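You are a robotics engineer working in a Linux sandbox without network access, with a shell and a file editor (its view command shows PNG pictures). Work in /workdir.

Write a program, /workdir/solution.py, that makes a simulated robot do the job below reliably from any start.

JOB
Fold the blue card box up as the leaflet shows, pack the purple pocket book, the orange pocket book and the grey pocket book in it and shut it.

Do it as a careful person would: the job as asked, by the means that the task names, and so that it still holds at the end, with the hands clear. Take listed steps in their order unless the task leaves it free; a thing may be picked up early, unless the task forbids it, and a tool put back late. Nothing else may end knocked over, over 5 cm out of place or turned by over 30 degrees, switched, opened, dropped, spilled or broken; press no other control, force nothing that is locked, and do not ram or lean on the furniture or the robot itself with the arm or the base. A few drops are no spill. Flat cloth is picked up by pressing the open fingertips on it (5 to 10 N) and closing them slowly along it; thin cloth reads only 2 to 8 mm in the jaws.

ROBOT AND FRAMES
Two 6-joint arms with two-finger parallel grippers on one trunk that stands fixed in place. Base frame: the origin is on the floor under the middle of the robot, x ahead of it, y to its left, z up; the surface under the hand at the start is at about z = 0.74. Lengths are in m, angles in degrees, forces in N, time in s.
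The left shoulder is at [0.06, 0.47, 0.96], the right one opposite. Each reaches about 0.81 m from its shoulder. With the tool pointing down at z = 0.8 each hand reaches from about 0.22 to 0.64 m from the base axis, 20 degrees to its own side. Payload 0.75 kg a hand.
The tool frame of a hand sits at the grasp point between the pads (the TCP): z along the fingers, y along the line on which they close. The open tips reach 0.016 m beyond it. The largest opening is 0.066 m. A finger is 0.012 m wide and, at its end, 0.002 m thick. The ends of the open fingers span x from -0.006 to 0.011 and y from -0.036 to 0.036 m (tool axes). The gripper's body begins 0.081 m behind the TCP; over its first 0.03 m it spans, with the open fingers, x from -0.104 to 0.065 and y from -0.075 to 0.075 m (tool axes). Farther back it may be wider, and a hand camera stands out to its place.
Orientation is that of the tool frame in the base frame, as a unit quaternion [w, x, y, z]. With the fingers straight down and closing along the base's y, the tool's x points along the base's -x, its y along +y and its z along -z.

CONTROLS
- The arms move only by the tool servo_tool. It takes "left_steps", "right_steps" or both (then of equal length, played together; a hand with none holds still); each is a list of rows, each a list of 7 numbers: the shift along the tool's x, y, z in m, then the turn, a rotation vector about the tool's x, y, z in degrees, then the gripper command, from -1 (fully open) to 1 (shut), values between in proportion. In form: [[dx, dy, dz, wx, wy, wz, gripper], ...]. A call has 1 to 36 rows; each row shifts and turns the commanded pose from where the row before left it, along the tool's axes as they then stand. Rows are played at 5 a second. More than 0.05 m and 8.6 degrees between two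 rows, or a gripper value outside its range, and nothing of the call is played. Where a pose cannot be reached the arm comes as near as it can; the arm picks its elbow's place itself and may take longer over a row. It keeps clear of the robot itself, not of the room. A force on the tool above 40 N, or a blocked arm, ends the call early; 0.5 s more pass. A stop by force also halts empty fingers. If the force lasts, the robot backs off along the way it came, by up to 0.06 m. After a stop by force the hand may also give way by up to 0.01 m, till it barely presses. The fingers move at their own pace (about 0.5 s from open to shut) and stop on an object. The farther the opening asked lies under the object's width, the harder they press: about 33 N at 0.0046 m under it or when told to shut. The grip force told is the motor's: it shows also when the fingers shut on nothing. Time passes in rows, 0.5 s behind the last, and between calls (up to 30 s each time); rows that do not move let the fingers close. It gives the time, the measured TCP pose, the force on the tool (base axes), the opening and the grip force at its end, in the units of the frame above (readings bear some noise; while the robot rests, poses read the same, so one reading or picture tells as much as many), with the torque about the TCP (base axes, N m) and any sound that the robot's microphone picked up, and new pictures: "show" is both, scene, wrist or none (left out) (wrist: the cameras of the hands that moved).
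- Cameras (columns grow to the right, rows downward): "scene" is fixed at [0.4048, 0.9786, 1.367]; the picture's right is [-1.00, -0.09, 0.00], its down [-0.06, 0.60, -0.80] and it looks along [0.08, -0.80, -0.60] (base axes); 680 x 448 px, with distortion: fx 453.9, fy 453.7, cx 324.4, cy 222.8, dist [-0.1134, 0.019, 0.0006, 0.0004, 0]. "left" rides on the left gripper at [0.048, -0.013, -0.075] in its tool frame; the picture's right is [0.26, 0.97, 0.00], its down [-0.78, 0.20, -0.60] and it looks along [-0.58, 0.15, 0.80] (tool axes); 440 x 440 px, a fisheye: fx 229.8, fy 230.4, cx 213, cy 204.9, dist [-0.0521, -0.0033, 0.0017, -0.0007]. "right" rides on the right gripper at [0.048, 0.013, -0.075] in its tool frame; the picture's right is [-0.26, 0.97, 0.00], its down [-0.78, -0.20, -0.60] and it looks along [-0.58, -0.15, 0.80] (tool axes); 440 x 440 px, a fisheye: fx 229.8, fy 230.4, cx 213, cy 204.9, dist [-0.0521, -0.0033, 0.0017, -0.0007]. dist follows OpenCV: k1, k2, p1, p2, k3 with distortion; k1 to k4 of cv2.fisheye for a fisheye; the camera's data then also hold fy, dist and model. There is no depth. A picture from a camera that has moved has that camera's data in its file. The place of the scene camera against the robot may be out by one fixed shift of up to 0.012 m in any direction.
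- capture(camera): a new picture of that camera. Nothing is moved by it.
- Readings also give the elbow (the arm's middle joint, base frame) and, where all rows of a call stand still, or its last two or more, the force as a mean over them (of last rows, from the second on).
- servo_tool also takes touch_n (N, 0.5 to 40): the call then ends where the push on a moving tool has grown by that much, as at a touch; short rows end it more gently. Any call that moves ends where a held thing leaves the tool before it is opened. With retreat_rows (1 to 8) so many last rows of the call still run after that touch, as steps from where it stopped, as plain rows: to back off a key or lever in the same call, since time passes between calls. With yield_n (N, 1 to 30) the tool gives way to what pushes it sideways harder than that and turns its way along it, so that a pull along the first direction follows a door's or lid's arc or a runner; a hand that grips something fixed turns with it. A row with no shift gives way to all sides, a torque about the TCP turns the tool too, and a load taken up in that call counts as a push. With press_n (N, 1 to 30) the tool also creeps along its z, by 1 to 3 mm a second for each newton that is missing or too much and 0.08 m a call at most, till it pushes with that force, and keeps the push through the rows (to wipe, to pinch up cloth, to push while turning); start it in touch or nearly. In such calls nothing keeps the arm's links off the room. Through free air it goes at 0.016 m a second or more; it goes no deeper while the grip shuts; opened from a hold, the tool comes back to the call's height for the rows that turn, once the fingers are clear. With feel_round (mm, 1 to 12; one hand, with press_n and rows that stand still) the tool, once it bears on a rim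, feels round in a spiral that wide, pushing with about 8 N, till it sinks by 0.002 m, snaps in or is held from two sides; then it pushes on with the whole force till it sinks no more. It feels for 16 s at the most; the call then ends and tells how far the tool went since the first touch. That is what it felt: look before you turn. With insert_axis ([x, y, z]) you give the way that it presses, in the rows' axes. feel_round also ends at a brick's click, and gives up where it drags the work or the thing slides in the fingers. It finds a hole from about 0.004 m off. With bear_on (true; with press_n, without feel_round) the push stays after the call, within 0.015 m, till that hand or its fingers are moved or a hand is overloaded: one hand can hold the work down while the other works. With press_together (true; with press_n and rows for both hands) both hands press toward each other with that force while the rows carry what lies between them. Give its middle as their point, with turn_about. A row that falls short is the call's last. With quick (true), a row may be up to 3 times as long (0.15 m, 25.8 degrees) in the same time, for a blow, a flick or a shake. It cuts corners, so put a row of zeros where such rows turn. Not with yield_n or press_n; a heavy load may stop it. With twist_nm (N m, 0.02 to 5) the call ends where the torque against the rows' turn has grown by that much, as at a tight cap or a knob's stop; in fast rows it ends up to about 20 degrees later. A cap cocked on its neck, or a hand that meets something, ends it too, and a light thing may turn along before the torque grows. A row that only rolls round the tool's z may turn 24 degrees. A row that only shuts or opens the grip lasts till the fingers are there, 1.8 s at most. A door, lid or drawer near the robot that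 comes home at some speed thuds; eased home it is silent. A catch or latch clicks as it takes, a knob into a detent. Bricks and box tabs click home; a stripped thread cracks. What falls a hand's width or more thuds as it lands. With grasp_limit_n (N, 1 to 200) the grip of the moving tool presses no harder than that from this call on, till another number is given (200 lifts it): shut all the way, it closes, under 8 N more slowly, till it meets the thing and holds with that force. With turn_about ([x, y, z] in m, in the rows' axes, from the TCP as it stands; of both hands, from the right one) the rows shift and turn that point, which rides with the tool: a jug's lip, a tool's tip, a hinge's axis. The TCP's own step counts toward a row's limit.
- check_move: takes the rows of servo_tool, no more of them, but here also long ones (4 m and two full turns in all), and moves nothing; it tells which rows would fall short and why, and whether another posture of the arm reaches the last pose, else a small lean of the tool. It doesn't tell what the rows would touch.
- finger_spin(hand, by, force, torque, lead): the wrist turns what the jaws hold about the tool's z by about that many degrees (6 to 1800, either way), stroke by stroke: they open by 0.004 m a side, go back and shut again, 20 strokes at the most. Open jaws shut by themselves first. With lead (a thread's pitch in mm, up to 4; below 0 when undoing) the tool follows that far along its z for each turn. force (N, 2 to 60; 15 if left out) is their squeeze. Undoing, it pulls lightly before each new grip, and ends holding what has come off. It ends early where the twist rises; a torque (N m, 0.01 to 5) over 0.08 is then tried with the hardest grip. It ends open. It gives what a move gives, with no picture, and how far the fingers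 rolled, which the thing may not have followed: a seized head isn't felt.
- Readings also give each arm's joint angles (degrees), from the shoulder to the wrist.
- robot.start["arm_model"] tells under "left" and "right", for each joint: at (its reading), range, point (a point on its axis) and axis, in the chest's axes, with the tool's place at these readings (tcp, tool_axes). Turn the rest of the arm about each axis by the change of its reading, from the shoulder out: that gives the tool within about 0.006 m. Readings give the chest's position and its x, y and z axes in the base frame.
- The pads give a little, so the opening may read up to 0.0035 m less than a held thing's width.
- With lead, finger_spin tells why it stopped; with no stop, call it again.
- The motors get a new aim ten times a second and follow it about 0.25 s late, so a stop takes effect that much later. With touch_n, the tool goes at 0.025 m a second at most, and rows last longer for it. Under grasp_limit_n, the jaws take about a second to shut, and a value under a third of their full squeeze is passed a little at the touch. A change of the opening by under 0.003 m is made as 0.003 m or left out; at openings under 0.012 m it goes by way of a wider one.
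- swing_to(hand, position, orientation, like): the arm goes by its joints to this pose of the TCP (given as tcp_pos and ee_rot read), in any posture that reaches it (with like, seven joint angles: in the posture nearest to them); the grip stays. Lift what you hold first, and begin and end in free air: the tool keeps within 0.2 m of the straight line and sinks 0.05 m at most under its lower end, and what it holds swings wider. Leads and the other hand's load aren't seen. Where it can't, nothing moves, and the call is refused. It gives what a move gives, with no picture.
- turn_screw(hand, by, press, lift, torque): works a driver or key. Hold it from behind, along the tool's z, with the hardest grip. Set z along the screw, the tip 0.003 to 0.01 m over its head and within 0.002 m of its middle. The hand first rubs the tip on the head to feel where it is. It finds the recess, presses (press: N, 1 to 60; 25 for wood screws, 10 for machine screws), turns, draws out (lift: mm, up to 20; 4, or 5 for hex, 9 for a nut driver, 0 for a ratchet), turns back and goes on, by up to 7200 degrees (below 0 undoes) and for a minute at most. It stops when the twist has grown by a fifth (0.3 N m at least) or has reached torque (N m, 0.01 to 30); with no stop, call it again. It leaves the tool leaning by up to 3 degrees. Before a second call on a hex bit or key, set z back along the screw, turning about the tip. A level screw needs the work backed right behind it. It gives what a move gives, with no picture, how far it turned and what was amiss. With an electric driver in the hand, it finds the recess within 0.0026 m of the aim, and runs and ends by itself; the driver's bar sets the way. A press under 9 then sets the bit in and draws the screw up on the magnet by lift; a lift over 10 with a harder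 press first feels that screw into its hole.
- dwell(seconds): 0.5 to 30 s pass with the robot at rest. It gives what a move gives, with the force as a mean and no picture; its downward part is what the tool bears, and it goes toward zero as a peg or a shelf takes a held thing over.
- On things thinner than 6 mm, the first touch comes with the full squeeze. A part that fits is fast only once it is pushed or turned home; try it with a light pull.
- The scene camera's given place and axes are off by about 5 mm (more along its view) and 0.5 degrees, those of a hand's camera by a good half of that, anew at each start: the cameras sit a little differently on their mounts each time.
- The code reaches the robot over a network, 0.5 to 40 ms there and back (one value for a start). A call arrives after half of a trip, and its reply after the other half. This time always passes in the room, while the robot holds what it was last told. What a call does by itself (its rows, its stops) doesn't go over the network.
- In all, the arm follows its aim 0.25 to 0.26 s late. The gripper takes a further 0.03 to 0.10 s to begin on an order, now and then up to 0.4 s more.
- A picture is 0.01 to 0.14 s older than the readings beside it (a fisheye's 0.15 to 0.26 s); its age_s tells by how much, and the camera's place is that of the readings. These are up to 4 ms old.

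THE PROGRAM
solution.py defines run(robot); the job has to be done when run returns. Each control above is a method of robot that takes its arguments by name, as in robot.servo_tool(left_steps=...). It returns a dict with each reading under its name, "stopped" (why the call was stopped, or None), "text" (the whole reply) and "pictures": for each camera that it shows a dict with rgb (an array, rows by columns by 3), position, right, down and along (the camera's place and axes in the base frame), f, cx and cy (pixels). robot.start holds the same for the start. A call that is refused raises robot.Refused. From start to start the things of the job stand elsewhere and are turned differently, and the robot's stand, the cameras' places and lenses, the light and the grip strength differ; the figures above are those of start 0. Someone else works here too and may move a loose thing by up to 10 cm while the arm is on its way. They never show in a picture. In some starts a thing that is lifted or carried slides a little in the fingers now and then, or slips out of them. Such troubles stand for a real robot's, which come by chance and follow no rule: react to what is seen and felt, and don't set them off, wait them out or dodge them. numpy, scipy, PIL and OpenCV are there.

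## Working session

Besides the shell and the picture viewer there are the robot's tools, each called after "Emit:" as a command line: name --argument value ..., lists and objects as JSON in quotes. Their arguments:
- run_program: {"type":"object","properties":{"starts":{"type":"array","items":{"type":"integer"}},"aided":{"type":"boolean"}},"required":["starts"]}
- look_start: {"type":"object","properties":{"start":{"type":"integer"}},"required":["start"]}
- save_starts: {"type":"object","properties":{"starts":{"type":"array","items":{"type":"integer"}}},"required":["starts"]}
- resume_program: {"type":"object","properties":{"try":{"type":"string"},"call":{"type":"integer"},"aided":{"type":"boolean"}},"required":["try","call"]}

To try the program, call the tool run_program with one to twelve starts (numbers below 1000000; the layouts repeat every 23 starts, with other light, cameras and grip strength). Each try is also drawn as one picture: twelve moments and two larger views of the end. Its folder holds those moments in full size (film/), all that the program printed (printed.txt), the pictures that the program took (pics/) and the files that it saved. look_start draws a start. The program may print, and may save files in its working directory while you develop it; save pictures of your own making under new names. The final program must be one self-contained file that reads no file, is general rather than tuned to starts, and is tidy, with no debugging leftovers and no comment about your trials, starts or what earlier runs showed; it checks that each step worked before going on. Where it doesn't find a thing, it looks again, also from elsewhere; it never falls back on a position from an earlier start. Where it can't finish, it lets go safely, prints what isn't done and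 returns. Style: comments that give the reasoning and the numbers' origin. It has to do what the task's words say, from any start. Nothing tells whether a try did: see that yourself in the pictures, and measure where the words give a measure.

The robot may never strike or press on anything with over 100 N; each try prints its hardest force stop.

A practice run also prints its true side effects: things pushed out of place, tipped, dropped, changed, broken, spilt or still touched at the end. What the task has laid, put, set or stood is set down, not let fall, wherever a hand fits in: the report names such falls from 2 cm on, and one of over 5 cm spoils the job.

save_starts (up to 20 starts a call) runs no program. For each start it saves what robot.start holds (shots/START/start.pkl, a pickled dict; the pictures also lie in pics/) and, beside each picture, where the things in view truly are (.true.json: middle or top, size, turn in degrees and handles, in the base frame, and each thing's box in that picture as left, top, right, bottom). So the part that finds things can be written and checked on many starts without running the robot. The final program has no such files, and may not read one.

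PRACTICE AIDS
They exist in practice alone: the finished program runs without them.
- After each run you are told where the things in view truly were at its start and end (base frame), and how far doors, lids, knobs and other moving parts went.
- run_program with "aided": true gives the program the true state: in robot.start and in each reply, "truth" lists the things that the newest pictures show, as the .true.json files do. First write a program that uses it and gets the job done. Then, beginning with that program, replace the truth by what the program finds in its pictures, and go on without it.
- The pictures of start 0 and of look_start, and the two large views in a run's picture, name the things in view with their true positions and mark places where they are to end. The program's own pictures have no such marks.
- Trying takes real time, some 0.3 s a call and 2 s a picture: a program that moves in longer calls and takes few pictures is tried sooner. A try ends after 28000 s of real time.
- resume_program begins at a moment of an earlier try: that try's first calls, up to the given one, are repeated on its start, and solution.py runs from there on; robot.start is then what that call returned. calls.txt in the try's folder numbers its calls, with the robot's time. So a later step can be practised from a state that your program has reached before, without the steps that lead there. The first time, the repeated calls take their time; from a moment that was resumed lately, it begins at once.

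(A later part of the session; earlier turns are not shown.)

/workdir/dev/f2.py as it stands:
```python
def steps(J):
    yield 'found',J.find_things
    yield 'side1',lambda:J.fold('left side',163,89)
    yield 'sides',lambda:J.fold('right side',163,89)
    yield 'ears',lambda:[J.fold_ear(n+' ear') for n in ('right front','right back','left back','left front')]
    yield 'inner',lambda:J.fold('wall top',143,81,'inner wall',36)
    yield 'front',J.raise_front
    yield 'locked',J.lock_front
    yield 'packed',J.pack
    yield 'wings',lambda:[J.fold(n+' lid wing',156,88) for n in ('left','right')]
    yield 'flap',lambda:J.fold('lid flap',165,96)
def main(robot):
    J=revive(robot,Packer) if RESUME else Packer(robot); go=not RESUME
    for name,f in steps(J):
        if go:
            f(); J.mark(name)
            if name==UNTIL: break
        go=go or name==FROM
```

```bash
cd /workdir && wc -l src/*.py dev/f2.py dev/harness.py dev/hooks.py && cat src/10_base.py src/20_arm.py
```

```text
  127 src/10_base.py
  315 src/20_arm.py
   63 src/30_cam.py
   77 src/35_box.py
  149 src/40_blank.py
   68 src/45_books.py
  167 src/50_survey.py
  193 src/60_bench.py
  177 src/65_move.py
  256 src/70_fold.py
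   25 src/75_pack.py
   18 dev/f2.py
   64 dev/harness.py
   18 dev/hooks.py
 1717 total
import copy
import re

import cv2
import numpy as np
from scipy.ndimage import map_coordinates
from scipy.spatial.transform import Rotation

# Lengths are in mm and angles in degrees throughout; only the robot's calls use metres.
TABLE = 740.0
X, Y, Z = np.eye(3)


class Failed(Exception):
    """A step that did not work and cannot be repaired."""


class Stopped(Failed):
    """A move that the robot cut short."""


def vec(*values):
    return np.array(values, float)


def unit(v):
    return np.asarray(v, float) / np.linalg.norm(v)


def sin(a):
    return np.sin(np.radians(a))


def cos(a):
    return np.cos(np.radians(a))


def atan2(y, x):
    return np.degrees(np.arctan2(y, x))


def wrap(a):
    return (a + 180.0) % 360.0 - 180.0


def rot_x(a):
    c, s = cos(a), sin(a)
    return np.array([[1, 0, 0], [0, c, -s], [0, s, c]])


def rot_y(a):
    c, s = cos(a), sin(a)
    return np.array([[c, 0, s], [0, 1, 0], [-s, 0, c]])


def rot_z(a):
    c, s = cos(a), sin(a)
    return np.array([[c, -s, 0], [s, c, 0], [0, 0, 1]])


def rot(turn):
    return cv2.Rodrigues(np.radians(np.asarray(turn, float)))[0]


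def turn_of(R):
    return np.degrees(Rotation.from_matrix(R).as_rotvec())


def pose(R=np.eye(3), p=(0, 0, 0)):
    T = np.eye(4)
    T[:3, :3], T[:3, 3] = R, p
    return T


def up(height):
    return pose(p=Z * height)


def inverse(T):
    return pose(T[:3, :3].T, -T[:3, :3].T @ T[:3, 3])


def apply(T, points):
    return np.asarray(points, float) @ T[:3, :3].T + T[:3, 3]


def about(point, R):
    """The turn R about a point."""
    return pose(R, point - R @ point)


def on_table(x, y, yaw):
    return pose(rot_z(yaw), (x, y, TABLE))


def yaw_of(T):
    return atan2(T[1, 0], T[0, 0])


def blend(A, B, u):
    turn = turn_of(A[:3, :3].T @ B[:3, :3])
    return pose(A[:3, :3] @ rot(turn * u), A[:3, 3] + (B[:3, 3] - A[:3, 3]) * u)


def apart(A, B):
    """Distance and angle between two poses."""
    return np.linalg.norm(A[:3, 3] - B[:3, 3]), np.linalg.norm(turn_of(A[:3, :3].T @ B[:3, :3]))


def axes(z, y):
    """Orientation with the given z axis and, as nearly as may be, the given y axis."""
    z = unit(z)
    y = unit(np.asarray(y, float) - z * (z @ y))
    return np.column_stack([np.cross(y, z), y, z])


def gauss_newton(residuals, x, rounds=5, robust=3.0):
    """Least squares on whitened residuals; those beyond `robust` sigma count less and less."""
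    x = np.array(x, float)
    for n in range(rounds):
        e = residuals(x)
        J = np.column_stack([(residuals(x + d) - e) / 1e-3 for d in 1e-3 * np.eye(len(x))])
        w = 1 / (1 + (e / robust) ** 2) if n > 1 else np.ones(len(e))
        x -= np.linalg.solve(J.T @ (J * w[:, None]), J.T @ (w * e))
    return x


# ------------------------------------------------------------------------------------------ arms

# Link lengths and joint ranges as robot.start["arm_model"] gives them. The upper arm is cranked.
UPPER_ARM, CRANK, FOREARM, HAND = 305.85, 11.227, 300.0, 199.7
JOINT_MIN = vec(-175, -104, 2, -175, -105, -175)
JOINT_MAX = vec(175, 70, 178, 175, 126, 175)
STRETCHED = 604.2    # from shoulder to wrist with the elbow bent by 20 degrees
WIDE = 66.0
# The middle of a fingertip's end in the tool frame, and the corner of it that the camera sees,
# which lies 1.8 mm outside the gripping face.
TIP = vec(2.3, 0, 16.5)
TIP_CORNER = vec(7.4, 1.8, 17.0)
# Friction makes each joint rest this far behind its command; at the shoulder it grows with the
# load. Shoulder and elbow also sag under the arm's weight (degrees, and degrees per N m).
PLAY = vec(0.12, 0.05, 0.38, 0.2, 0.26, 0.2)
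PLAY_PER_LOAD = vec(0, 0.09, 0, 0, 0, 0)
SAG_PER_LOAD = vec(0, 0.1, 0.1, 0.3, 0.3, 0)
GIVE = vec(0.5, 0.22, 0.25, 0.6, 0.6, 0)

DOWN = axes(-Z, Y)


def tool_at(point, R, local=TIP):
    """The tool pose with orientation R that puts a point of the tool at a given place."""
    return pose(R, np.asarray(point, float) - R @ local)


def finger(side, opening, margin=0):
    """Points round a finger, in the tool frame. It grows wider and thicker towards the hand."""
    return np.array([(TIP[0] + x * (7 + 22 * u + margin), side * (opening / 2 + y), TIP[2] + margin - 97 * u)
                     for u in np.linspace(0, 1, 5) for x in (-1, 1) for y in (-margin, 3 + 39 * u + margin)])


# The gripper's body with its camera, and the wrist.
BODY = np.array([(x, y, z) for x in (-104, 65) for y in (-30, 30) for z in (-70, -111)]
                + [(x, y, -230) for x in (-40, 40) for y in (-40, 40)])
HAND_POINTS = np.vstack([finger(-1, WIDE), finger(1, WIDE), BODY])
# The robot's own stand reaches this far forward and this high.
STAND_FRONT, STAND_TOP = 180.0, 845.0


class Arm:
    """One arm: its kinematics, the errors of its readings, and moves that allow for friction."""

    def __init__(self, link, name):
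        self.link, self.name = link, name
        self.sign = 1 if name == "right" else -1
        self.shoulder = vec(60, -470 * self.sign, 960)
        self.offsets = np.zeros(6)      # true joint angles minus their readings
        self.bias = np.zeros((2, 6))    # lag not yet in the model, moving down and moving up
        self.heading = np.zeros(6)      # the way each joint last moved
        self.push = np.zeros(3)         # the force that the fingertips are to exert, in N
        self.opening = link.reply[name + "_opening"] * 1000
        self.take_stock()
        picture = link.robot.start["pictures"][name]
        self.given_mount = inverse(self.forward(self.reading())) @ Camera(picture).pose
        self.mount = self.given_mount

    def take_stock(self):
        """In free air the readings tell what the robot's command is, on which all rows build."""
        self.aim = self.reading()       # the joint readings that the last row was to bring
        self.command = self.aim - self.lag(self.aim, self.heading)

    def chain(self, q):
        """The tool's pose, the elbow, the wrist and the six joint axes."""
        turret = rot_z(self.sign * q[0])
        elbow = self.shoulder + UPPER_ARM * (turret @ rot_y(q[1] + CRANK))[:, 2]
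        forearm = turret @ rot_y(q[1] + q[2])
        wrist = elbow + FOREARM * forearm[:, 2]
        rolled = forearm @ rot_z(self.sign * q[3])
        R = rolled @ rot_y(q[4]) @ rot_z(self.sign * q[5])
        joint_axes = np.array([self.sign * Z, turret[:, 1], turret[:, 1],
                               self.sign * forearm[:, 2], rolled[:, 1], self.sign * R[:, 2]])
        return pose(R, wrist + HAND * R[:, 2]), elbow, wrist, joint_axes

    def forward(self, q):
        return self.chain(q)[0]

    def joints(self, T, near=None):
        """Joint angles for a tool pose, elbow up; None if it is too far away."""
        w = T[:3, 3] - HAND * T[:3, 2] - self.shoulder
        d = np.linalg.norm(w)
        if not 20 < d < UPPER_ARM + FOREARM - 0.1:
            return None
        yaw, slope = atan2(w[1], w[0]), atan2(np.hypot(w[0], w[1]), w[2])
        upper = slope - np.degrees(np.arccos((UPPER_ARM**2 + d * d - FOREARM**2) / (2 * UPPER_ARM * d)))
        fore = slope + np.degrees(np.arccos((FOREARM**2 + d * d - UPPER_ARM**2) / (2 * FOREARM * d)))
        M = (rot_z(yaw) @ rot_y(fore)).T @ T[:3, :3]
        pitch = np.degrees(np.arccos(np.clip(M[2, 2], -1, 1)))
        roll, spin = self.sign * atan2(M[1, 2], M[0, 2]), self.sign * atan2(M[2, 1], -M[2, 0])
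        first = [self.sign * yaw, upper - CRANK, fore - upper + CRANK]
        options = [vec(*first, roll, pitch, spin), vec(*first, roll + 180, -pitch, spin + 180)]
        if near is None:
            return options[0]
        return min((near + wrap(q - near) for q in options), key=lambda q: np.abs(q - near).sum())

    def ease(self, poses):
        """The room, in degrees or mm, that is left at the tightest pose of a path; below 0 it fails."""
        room, q = np.inf, None
        for T in poses:
            q = self.joints(T, q)
            if q is None:
                return -100.0
            hand = apply(T, HAND_POINTS)
            stand = np.maximum(hand[:, 0] - STAND_FRONT, hand[:, 2] - STAND_TOP).min()
            # The elbow and the wrist also keep away from their stretched, singular postures.
            room = min(room, stand, *(q - JOINT_MIN), *(JOINT_MAX - q), q[2] - 20, q[4] - 12)
            if room < 0:
                break
        return room

    def reading(self):
        """The joint readings, sharpened with the TCP position, which is told more finely."""
        reply = self.link.reply
        q = np.delete(np.array(reply[self.name + "_joint angles"], float), 2)
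        T, elbow, wrist, joint_axes = self.chain(q)
        pivots = np.array([self.shoulder, self.shoulder, elbow, wrist, wrist, wrist])
        J = np.radians(np.cross(joint_axes, T[:3, 3] - pivots)).T
        miss = np.array(reply[self.name + "_tcp_pos"]) * 1000 - T[:3, 3]
        return q + np.linalg.solve(J.T @ J + 4 * np.eye(6), J.T @ miss)

    def pose(self):
        """Where the tool truly is."""
        return self.forward(self.reading() + self.offsets)

    def gap(self):
        return self.link.reply[self.name + "_opening"] * 1000

    def lag(self, q, heading):
        """Reading minus command for joints that came to rest moving the given way."""
        T, elbow, wrist, joint_axes = self.chain(q)
        pivots = np.array([self.shoulder, self.shoulder, elbow, wrist, wrist, wrist])
        contact = (joint_axes * np.cross(apply(T, TIP) - pivots, -self.push / 1000)).sum(1)
        load = np.zeros(6)
        # Upper arm, forearm and hand: rough masses in kg, their centres, the joints that bear them.
        for mass, centre, n in ((0.8, 0.3 * self.shoulder + 0.7 * elbow, 2),
                                (0.75, 0.45 * elbow + 0.55 * wrist, 3),
                                (0.9, wrist + T[:3, :3] @ vec(-20, 0, 80), 6)):
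            load[:n] += (joint_axes * np.cross(centre - pivots, -0.00981 * mass * Z)).sum(1)[:n]
        bias = self.bias[0] * (1 - heading) / 2 + self.bias[1] * (1 + heading) / 2
        return SAG_PER_LOAD * load + GIVE * contact - heading * (PLAY + PLAY_PER_LOAD * np.abs(load + contact)) + bias

    def commands(self, stops, speed, turn_speed):
        """Joint and grip commands that take the true tool through (pose, opening) stops.

        Speeds are per row."""
        here, steps = self.forward(self.aim + self.offsets), []
        for goal, opening in stops:
            self.opening = self.opening if opening is None else opening
            distance, angle = apart(here, goal)
            count = int(max(1, np.ceil(distance / speed - 0.01), np.ceil(angle / turn_speed - 0.01)))
            for n in range(1, count + 1):
                q = self.joints(blend(here, goal, n / count), self.aim + self.offsets)
                if q is None:
                    raise Failed("a pose is out of the %s arm's reach" % self.name)
                change = q - self.offsets - self.aim
                # A joint that has next to nothing to do stays put, held by its friction.
                moves = np.abs(change) > 0.05
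                self.heading = np.where(moves, np.sign(change), self.heading)
                self.aim = self.aim + change * moves
                steps.append((self.aim - self.lag(self.aim, self.heading), self.grip()))
            here = goal
        return steps

    def grip(self):
        return float(np.clip(1 - 2 * self.opening / WIDE, -1, 1))

    def rows_to(self, command, grip):
        step = inverse(self.forward(self.command)) @ self.forward(command)
        self.command = command
        shift, turn = step[:3, 3] / 1000, turn_of(step[:3, :3])
        parts = int(max(1, np.ceil(np.linalg.norm(shift) / 0.049), np.ceil(np.linalg.norm(turn) / 8.5)))
        return [[float(v) for v in (*np.round([*rot(turn * n / parts).T @ shift, *turn], 7) / parts, grip)]
                for n in range(parts)]

    def follow(self, stops, speed=30.0, turn_speed=6.0, rest=0, push=(0, 0, 0), **options):
        """Play a path through (pose, opening) stops while the fingertips push with a force."""
        self.push = np.asarray(push, float)
        steps = self.commands(stops, speed, turn_speed)
        steps += steps[-1:] * rest
        while steps:
            rows, done = [], []
            for count, step in enumerate(steps):
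                if len(rows) > 33:
                    break
                rows += self.rows_to(*step)
                done += [count + 1] * (len(rows) - len(done))
            reply = self.link.call("servo_tool", **{self.name + "_steps": rows}, **options)
            stopped = reply["stopped"]
            if not stopped and "out of reach" in reply["text"]:
                self.take_stock()
                raise Stopped("the %s arm fell short of a pose" % self.name)
            if stopped:
                # The robot then takes the measured pose as its command. Card that slides off a
                # finger also ends a call, which does no harm: the path goes on from that row.
                self.command = self.reading()
                if "left the tool" not in stopped:
                    self.aim = self.command
                    raise Stopped("the %s arm was %s" % (self.name, stopped))
                row = re.search(r"row (\d+)", stopped)
                done = done[:int(row.group(1))] if row else done
            steps = steps[done[-1]:]

    def learn_lag(self):
        """After a move through free air, what is left of the error belongs to the lag."""
        q = self.reading()
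        left = np.clip(q - self.command - self.lag(q, self.heading), -0.5, 0.5)
        for j, way in enumerate(self.heading):
            if way:
                self.bias[int(way > 0), j] += 0.6 * left[j]
                self.bias[int(way < 0), j] += 0.15 * left[j]
        self.aim = q

    def move(self, goal, opening=None, within=None, **options):
        """Go straight to a pose; with `within`, correct until the fingertips are that near."""
        # The last stretch is slow, or the joints overshoot and stick anywhere within their play.
        here = self.forward(self.aim + self.offsets)
        distance, angle = apart(here, goal)
        share = 1 / max(distance / 3, angle / 0.7, 1)
        ease = [(blend(here, goal, 1 - n * share), opening) for n in (4, 1) if n * share < 1]
        self.follow(ease + [(goal, opening)], **options)
        self.learn_lag()
        for _ in range(4 if within else 0):
            if np.linalg.norm(apply(self.pose(), TIP) - apply(goal, TIP)) < within:
                break
            self.follow([(goal, None)])
            self.learn_lag()

    def here(self):
        """The pose that the last move was to bring."""
        return self.forward(self.aim + self.offsets)

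    def raised(self, T, height):
        """A pose lifted until its fingertips are this far over the table, and drawn in if too far out."""
        T = up(max(0, TABLE + height - apply(T, TIP)[2])) @ T
        wrist = T[:3, 3] - HAND * T[:3, 2] - self.shoulder
        excess = np.hypot(*wrist[:2]) - np.sqrt(STRETCHED ** 2 - wrist[2] ** 2)
        return pose(p=-max(0, excess) * unit(wrist * (1, 1, 0))) @ T

    def rise(self, height, opening=None):
        if opening or apply(self.here(), TIP)[2] < TABLE + height - 1:
            self.follow([(self.raised(self.here(), min(h, height)), opening) for h in np.arange(60, height + 60, 60)])

    def travel(self, goal, opening=None, straight=False):
        """Swing to a pose joint by joint, the fingertips never below the lower end of the way.

        With `straight` they keep to the straight line, and go more gently."""
        here = self.here()
        start, end = self.aim + self.offsets, self.joints(goal)
        if end is None:
            raise Failed("a pose is out of the %s arm's reach" % self.name)
        floor = min(apply(here, TIP)[2], apply(goal, TIP)[2]) - TABLE
        stops = [here]
        for u in np.linspace(0, 1, 141):
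            T = self.forward(start + (end - start) * u)
            if straight:
                T = tool_at((1 - u) * apply(here, TIP) + u * apply(goal, TIP), T[:3, :3])
            T = self.raised(T, floor)
            distance, angle = apart(stops[-1], T)
            if distance > (18 if straight else 35) or angle > 5.5:
                stops.append(T)
        self.follow([(T, opening) for T in stops[1:] + [goal]], speed=48, turn_speed=8.4)

    def view_pose(self, target, distance, across):
        """The most upright pose that puts a point in the picture's clear part, beyond the fingers.

        The jaws lie along `across`; None if there is no such pose."""
        tangent = unit(np.cross(target - self.shoulder, Z))
        for lean in range(0, 51, 10):
            options = [tool_at(target, rot(tangent * lean) @ axes(-Z, way * np.asarray(across)), vec(8, 0, distance))
                       for way in (1, -1)]
            options = [T for T in options if self.ease([T]) > 5]
            if options:
                return min(options, key=lambda T: np.abs(self.joints(T) - self.aim).max())
        return None

    def go(self, goal, height, opening=None):
        """Rise to a height over the table, unless the goal is near, and swing to above the goal."""
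        here = self.here()
        if apart(here, goal)[1] > 12 or np.linalg.norm((apply(here, TIP) - apply(goal, TIP))[:2]) > 12:
            self.rise(height)
            self.travel(self.raised(goal, height), opening)

    def park(self):
        """High in front of its own shoulder the arm is out of the other's way."""
        self.go(tool_at((280, self.shoulder[1], TABLE + 280), DOWN), 200)

    def look(self):
        """A picture from the hand's camera, placed where the calibration puts it."""
        # The picture is up to 0.26 s old, so the arm first comes fully to rest.
        reply = self.link.call("servo_tool", show="wrist", **{self.name + "_steps": [[0.0] * 6 + [self.grip()]]})
        camera = Camera(reply["pictures"][self.name])
        camera.joints = self.reading()
        camera.opening = reply[self.name + "_opening"] * 1000
        camera.pose = self.pose() @ self.mount
        # In strong light the fingers look brown, so they are blacked out.
        camera.rgb = camera.raw.copy()
        for side in (-1, 1):
            pixels = camera.project(finger(side, camera.opening, 3), self.mount)
            cv2.fillConvexPoly(camera.rgb, cv2.convexHull(pixels.astype(np.int32)), (0, 0, 0))
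        return camera


class Link:
    """The robot's calls, keeping the latest readings."""

    def __init__(self, robot):
        self.robot, self.reply = robot, robot.start

    def call(self, control, **arguments):
        reply = getattr(self.robot, control)(**arguments)
        self.reply = {**self.reply, **reply}
        return reply
```

```bash
cd /workdir && cat src/70_fold.py
```

```text
# --------------------------------------------------------------------------------------- folding

def rest_angle(held):
    """Where a crease springs back to from the angle at which it was held for some seconds."""
    return 0.664 * (held - 14)


class Folder(Mover):
    """The folds, all made with the left hand."""

    def stroke(self, name, goal, rim, farthest):
        """Bend a crease towards an angle: one finger holds the card down before it, the other takes
        the far edge of the panel `rim` and is rocked up over the first.

        The holding finger stays within `farthest` of the crease. Returns the angle reached."""
        arm, crease = self.use(self.left), self.box.crease(name)
        out, _, height = apply(inverse(crease), self.box.edge(rim))
        height = max(height, 0)
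        length, angle = np.hypot(out, height), atan2(height, out)
        stand = np.clip(WIDE - (3.5 if length > 50 else 5) - max(0, out) - 1.5 * sin(angle), 5, farthest)

        def bend(tilt):
            return tilt + np.degrees(np.arcsin(min(1, (height + stand * sin(tilt)) / length)))

        def span(tilt, bent):
            return stand * cos(tilt) + length * cos(bent - tilt) - 2.5 * sin(tilt)

        def tool(way, tilt, opening, lift=0):
            # The holding fingertip rolls back a little as the hand rocks.
            return crease @ tool_at((-stand - 1.8 - 0.07 * max(tilt, 0), 0, 1.3 + lift), rot_y(-tilt) @ axes(-Z, way * X),
                                    TIP - Y * way * (opening / 2 + 1.8))

        top = 45 if angle < 42 else 35
        while bend(top) > goal and top > 10:
            top -= 1
        # At the top the jaws close further, until the edge would meet the holding finger.
        goal = min(goal, top + 88 + np.degrees(np.arcsin(min(1, (stand * cos(top) - 2.5 * sin(top) - 1.3) / length))))
        closed = (stand * sin(goal) + 1.5 + 2.3 * cos(goal)) / sin(goal - top) if goal > top + 90 else span(top, goal)
        closed = max(closed, 12.5)
        pinch = max(span(top, bend(top)) - 12, closed, 30, stand * cos(top) + 12)
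        flat = height < 6
        # To get at the edge of flat card, the outer fingertip has to come down to the table.
        low = -2.3 if flat else 0
        way, = self.reach((arm, (1, -1), lambda w: [tool(w, 0, WIDE, 80), *(tool(w, t, WIDE) for t in np.linspace(0, top, 4)),
                                                    tool(w, top, 20)]), pressed=apply(crease, [(0, 0, 0), (-stand, 0, 0)]))
        self.approach(tool(way, low, WIDE, 4), WIDE)
        self.play([(tool(way, low, WIDE), None)], speed=1.5)
        self.play([(tool(way, low, WIDE), None)], -11 * Z)
        first = max(span(0, angle), pinch)
        self.play([(tool(way, low, first), pinch)], -11 * Z, rest=6, grasp_limit_n=5)
        o1 = arm.gap()
        self.play([(tool(way, 0, first), None)], -21 * Z, turn_speed=1.2)
        press = -21 * Z - 3 * crease[:3, 0]
        tilts = np.linspace(0, top, 31 if flat else 16 if angle < 42 else 8)
        self.play([(tool(way, t, max(span(t, bend(t)), pinch)), None) for t in tilts], press, grasp_limit_n=9 if flat else 6)
        free, reached = arm.gap() < pinch + 2, bend(top)
        self.rep("%s top %d d=%.0f o=%.1f/%.1f O=%.1f" % (name, top, stand, o1, first, span(top, reached)), crease)
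        if free and height > 15:
            reached = goal
            if pinch > closed + 3:
                self.play([(tool(way, top, o), o) for o in np.arange(closed, pinch - 3, 4)[::-1]], press, rest=1, grasp_limit_n=15)
                self.rep("closed g=%.0f end=%.1f" % (goal, closed), crease)
        if height > 15 or not free:
            self.wait(6 if free else 3)
        openings = np.arange(WIDE, max(12, arm.gap() + 3), -6)[::-1]
        self.play([(tool(way, top, arm.gap() + 4), None)] + [(tool(way, top, min(WIDE, o + 6)), o) for o in openings], -12 * Z)
        self.play([(tool(way, t, WIDE), WIDE) for t in np.linspace(top, 0, 8)], -6 * Z, turn_speed=7)
        self.play([(tool(way, 0, WIDE, lift), None) for lift in (6, 70)], speed=20)
        # Card that was flat still resists at the top, unless the finger has slipped off its edge.
        return 0 if flat and free else reached

    def fold(self, name, goal, least, rim=None, farthest=46):
        """Bend a crease stroke by stroke, over to `goal`, until it stays at `least` or beyond."""
        for _ in range(9):
            if self.box.angles[name] >= least:
                return
            reached = self.attempt(self.stroke, name, goal, rim or name, farthest)
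            if reached:
                self.box.angles[name] = max(self.box.angles[name], rest_angle(reached))
            loose = {name: np.arange(0, 121, 3)}
            if name.endswith("side") and reached and reached > 150:
                # Bent right over, a side presses its ears on the walls, which bends them back.
                self.box.angles.update({ear: -32 for ear in PANELS if PANELS[ear][0] == name})
            # A low panel's angle shows best from straight above, a steep one's from over the box's middle.
            self.see(loose, apply(self.box.crease(name), X * (20 if self.box.angles[name] < 45 else -75)))
            if reached == goal:
                goal += np.clip(least + 2 - self.box.angles[name], 3, 8)
        if self.box.angles[name] < least - 4:
            raise Failed("the %s does not stay folded" % name)

    def turn_ear(self, name, goal):
        """Take an ear by its faces and swing it in."""
        arm, (side, outward, crease, _) = self.use(self.left), PANELS[name]
        upward, start = PANELS[side][1], self.box.angles[name]

        def tool(way, angle, lift=0, ease=0, upright=90):
            # Meanwhile the side leans out, so that the ear's tip clears the card and the slots in it.
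            box = self.box.folded({side: upright - 6 * ease, name: angle})
            T = box.frame(name) @ tool_at(upward * (137 + lift) + outward * (crease + depth(name) - 17) + Z * CARD / 2, axes(-upward, way * Z))
            # The hand leans so as to press the side's far end on the table, against the box's turning along.
            pitch = np.cross(outward, Z) * (5 if "back" in name else 3) * ease
            return about(upward * 106.5 + outward * 64, rot(pitch)) @ T

        way, = self.reach((arm, (1, -1), lambda w: [tool(w, start, 60), *(tool(w, a) for a in np.linspace(start, goal, 7))]))
        self.approach(tool(way, start, 22), 30)
        self.play([(tool(way, start), None)], speed=8)
        self.play([(tool(way, start), 0)], rest=2, grasp_limit_n=200)
        self.rep(name + " grip")
        if 1 < arm.gap() < 4:
            self.play([(tool(way, start + (goal - start) * u, 0, u ** 0.5), None) for u in np.linspace(0, 1, 26)[1:]])
            self.rep("turned")
            self.wait(5)
            self.box.angles[name] = rest_angle(goal)
            self.play([(tool(way, goal + (rest_angle(goal) - goal) * u, 0, 1 - u), None) for u in np.linspace(0, 1, 9)[1:]], turn_speed=8.4)
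            self.rep("back")
            # The side stays where it is left, so it is tipped in until the ear sits on the base and slips in the jaws.
            self.play([(tool(way, rest_angle(goal), upright=97), None)], turn_speed=2, rest=5)
            self.rep("in")
        self.let_go(arm)

    def fold_ear(self, name):
        side, outward = PANELS[name][:2]
        for _ in range(5):
            camera = self.see({side: np.arange(70, 101, 2), name: np.arange(-45, 100, 3)}, outward * 70 + PANELS[side][1] * 50)
            if self.box.angles[name] > 10:
                angle = find_cut_edge(camera, self.box, name, np.arange(10, 120))
                say(name, angle)
                self.box.angles[name] = angle or 45
                if self.box.angles[name] > 80:
                    return
            self.attempt(self.turn_ear, name, 151)
        raise Failed("the %s does not stay folded" % name)

    def raise_front(self):
        """Get the front wall to stay half up, with its top bent over."""
        for _ in range(8):
            if self.box.angles["front wall"] > 44:
                return
            if self.box.angles["front wall"] < 15:
                # Only with its top out of the way do the jaws span the wall.
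                self.fold("wall top", 143, 81, "inner wall", 36)
            reached = self.attempt(self.stroke, "front wall", 95, "front wall", 5)
            if reached:
                self.box.angles["front wall"] = rest_angle(reached)
            self.see({"front wall": np.arange(0, 70, 3), "wall top": np.arange(0, 121, 3)}, (0, -20, 0))
        raise Failed("the front wall does not stay up")

    def hold(self, need, y, headings):
        """Hold the box still for a move of the left hand, and return that move's best option.

        The right hand leans in from the side and presses the back of a finger on the side wall, at `y`."""
        holds = [tool_at((side * 106.5, y, 49.8), rot_z(90 + side * (heading - 90)) @ rot_y(56) @ axes(-Z, -side * X), TIP - (0, side * 7.6, 14))
                 for side in (1, -1) for heading in headings]
        hold, option = self.reach((self.right, holds, lambda T: [up(-15) @ T, up(60) @ T]), (self.left, *need))
        arm = self.use(self.right)
        self.approach(up(9) @ hold, 0, arm)
        self.play([(hold, 0)], arm=arm, speed=3)
        self.rep("hold", arm=arm)
        # It also bears inwards, where the ears prop the wall.
        inward = -unit(hold[:3, 3] * X)
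        for share in (0.3, 0.6, 1):
            self.play([(pose(p=1.5 * share * inward) @ hold, 0)], -13 * share * Z, arm=arm)
            self.rep("hold", arm=arm)
        return option

    def roll(self):
        """Push the front wall upright with one finger, wrap its top over the ears with the other, and pinch it flat."""
        arm, start = self.left, self.box.angles["front wall"]

        def tool(way, outer, lean, opening):
            return tool_at((0, *outer), rot_x(lean) @ axes(-Z, way * Y), TIP - Y * way * opening / 2), opening

        def pushing(way, wall, off=0):
            return tool(way, (-65.5 - 48 * cos(wall) - off, 48 * sin(wall) - 9), 0, WIDE)

        def wrapping(way, bend):
            inner = vec(-57.2 + 35 * sin(bend) - 1.5 * cos(bend), 49.6 + 35 * cos(bend) + 1.5 * sin(bend))
            outer = vec(-64.2, min(41, inner[1]))
            return tool(way, outer, atan2(*(inner - outer)[::-1]), np.linalg.norm(inner - outer))

        way = self.hold(((1, -1), lambda w: [up(80) @ pushing(w, start, 7)[0], pushing(w, start, 7)[0], wrapping(w, 65)[0], wrapping(w, 170)[0]]),
                        25, (-30, -10, 15, 35, 55))
        self.approach(up(55) @ pushing(way, start, 7)[0], WIDE)
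        self.play([pushing(way, start, 7)], speed=10)
        self.rep("touch")
        # Upright, the wall pushes back with about 6 N.
        for share, walls in enumerate(np.linspace(start, 91, 9).reshape(3, 3), 1):
            self.play([pushing(way, wall) for wall in walls], 2.3 * share * Y, speed=4, grasp_limit_n=200)
            self.rep("push")
        self.play([tool(way, (-64.5, 41), 31, WIDE)], 7 * Y, turn_speed=3)
        self.rep("lean")
        # The jaws are quicker than the arm, so they follow it a row later.
        self.play([(tool(way, (-64.5, 41), 31, opening)[0], min(WIDE, opening + 3.5)) for opening in np.linspace(WIDE, 45, 7)], 7 * Y)
        self.rep("over")
        for bends in np.arange(65, 166, 5).reshape(7, 3):
            self.play([wrapping(way, bend) for bend in bends], 6 * Y - 3 * Z * (bends[0] > 80), speed=4)
            self.rep("wrap")
        self.play([(tool(way, (-65.2, 16), 0, 9)[0], 0)], rest=3)
        self.rep("shut")
        self.wait(3)
        rolled = 6 < arm.gap() < 11.5
        if rolled:
            self.box.angles.update({name: 90 for name in PANELS if name.endswith(("side", "front ear", "front wall"))})
            self.box.angles.update({"wall top": 72, "inner wall": 106})
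        self.let_go(arm)
        return rolled

    def seat_tabs(self):
        """Pinch the double wall lightly and slide down it, which draws the tabs into their slots."""
        arm = self.use(self.left)

        def tool(way, height):
            return tool_at((0, WALL_MIDDLE, height), axes(-Z, way * Y))

        way, = self.reach((arm, (1, -1), lambda w: [tool(w, 90), tool(w, 14)]), pressed=[(0, -64, 0)])
        self.approach(tool(way, 62), 30)
        self.play([(tool(way, 25), None)], speed=8)
        self.play([(tool(way, 25), 0)], rest=6, grasp_limit_n=10)
        self.rep("pinch")
        self.play([(tool(way, 14), 0)], speed=1)
        self.rep("down")
        self.play([(tool(way, 16), 24)], rest=2)
        arm.rise(self.headroom())

    def press_ridge(self):
        """Press the wall's top flat. Returns how high it then stands."""
        arm = self.use(self.left)

        def tool(way, height):
            return tool_at((0, WALL_MIDDLE + 3, height), axes(-Z, way * X))

        way, = self.reach((arm, (1, -1), lambda w: [tool(w, 100), tool(w, 50)]), pressed=[(0, -64, 0)])
        self.approach(tool(way, 59), WIDE)
        self.play([(tool(way, 52), None)], speed=2)
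        for force in (8, 16, 23):
            self.play([(tool(way, 51), None)], -force * Z, rest=2)
        self.rep("ridge")
        self.wait(2)
        self.play([(tool(way, height), None) for height in (57, 100)])

    def lock_front(self):
        for _ in range(1):
            if self.attempt(self.roll):
                break
            self.see({"front wall": np.arange(30, 91, 2)}, (0, 0, 0))
        else:
            raise Failed("the front wall is not rolled")
        self.see()
        self.mark("rolled")
        self.seat_tabs()
        self.press_ridge()
        self.box.angles.update({"wall top": 90, "inner wall": 90})
        self.locked = True
        self.see()
```

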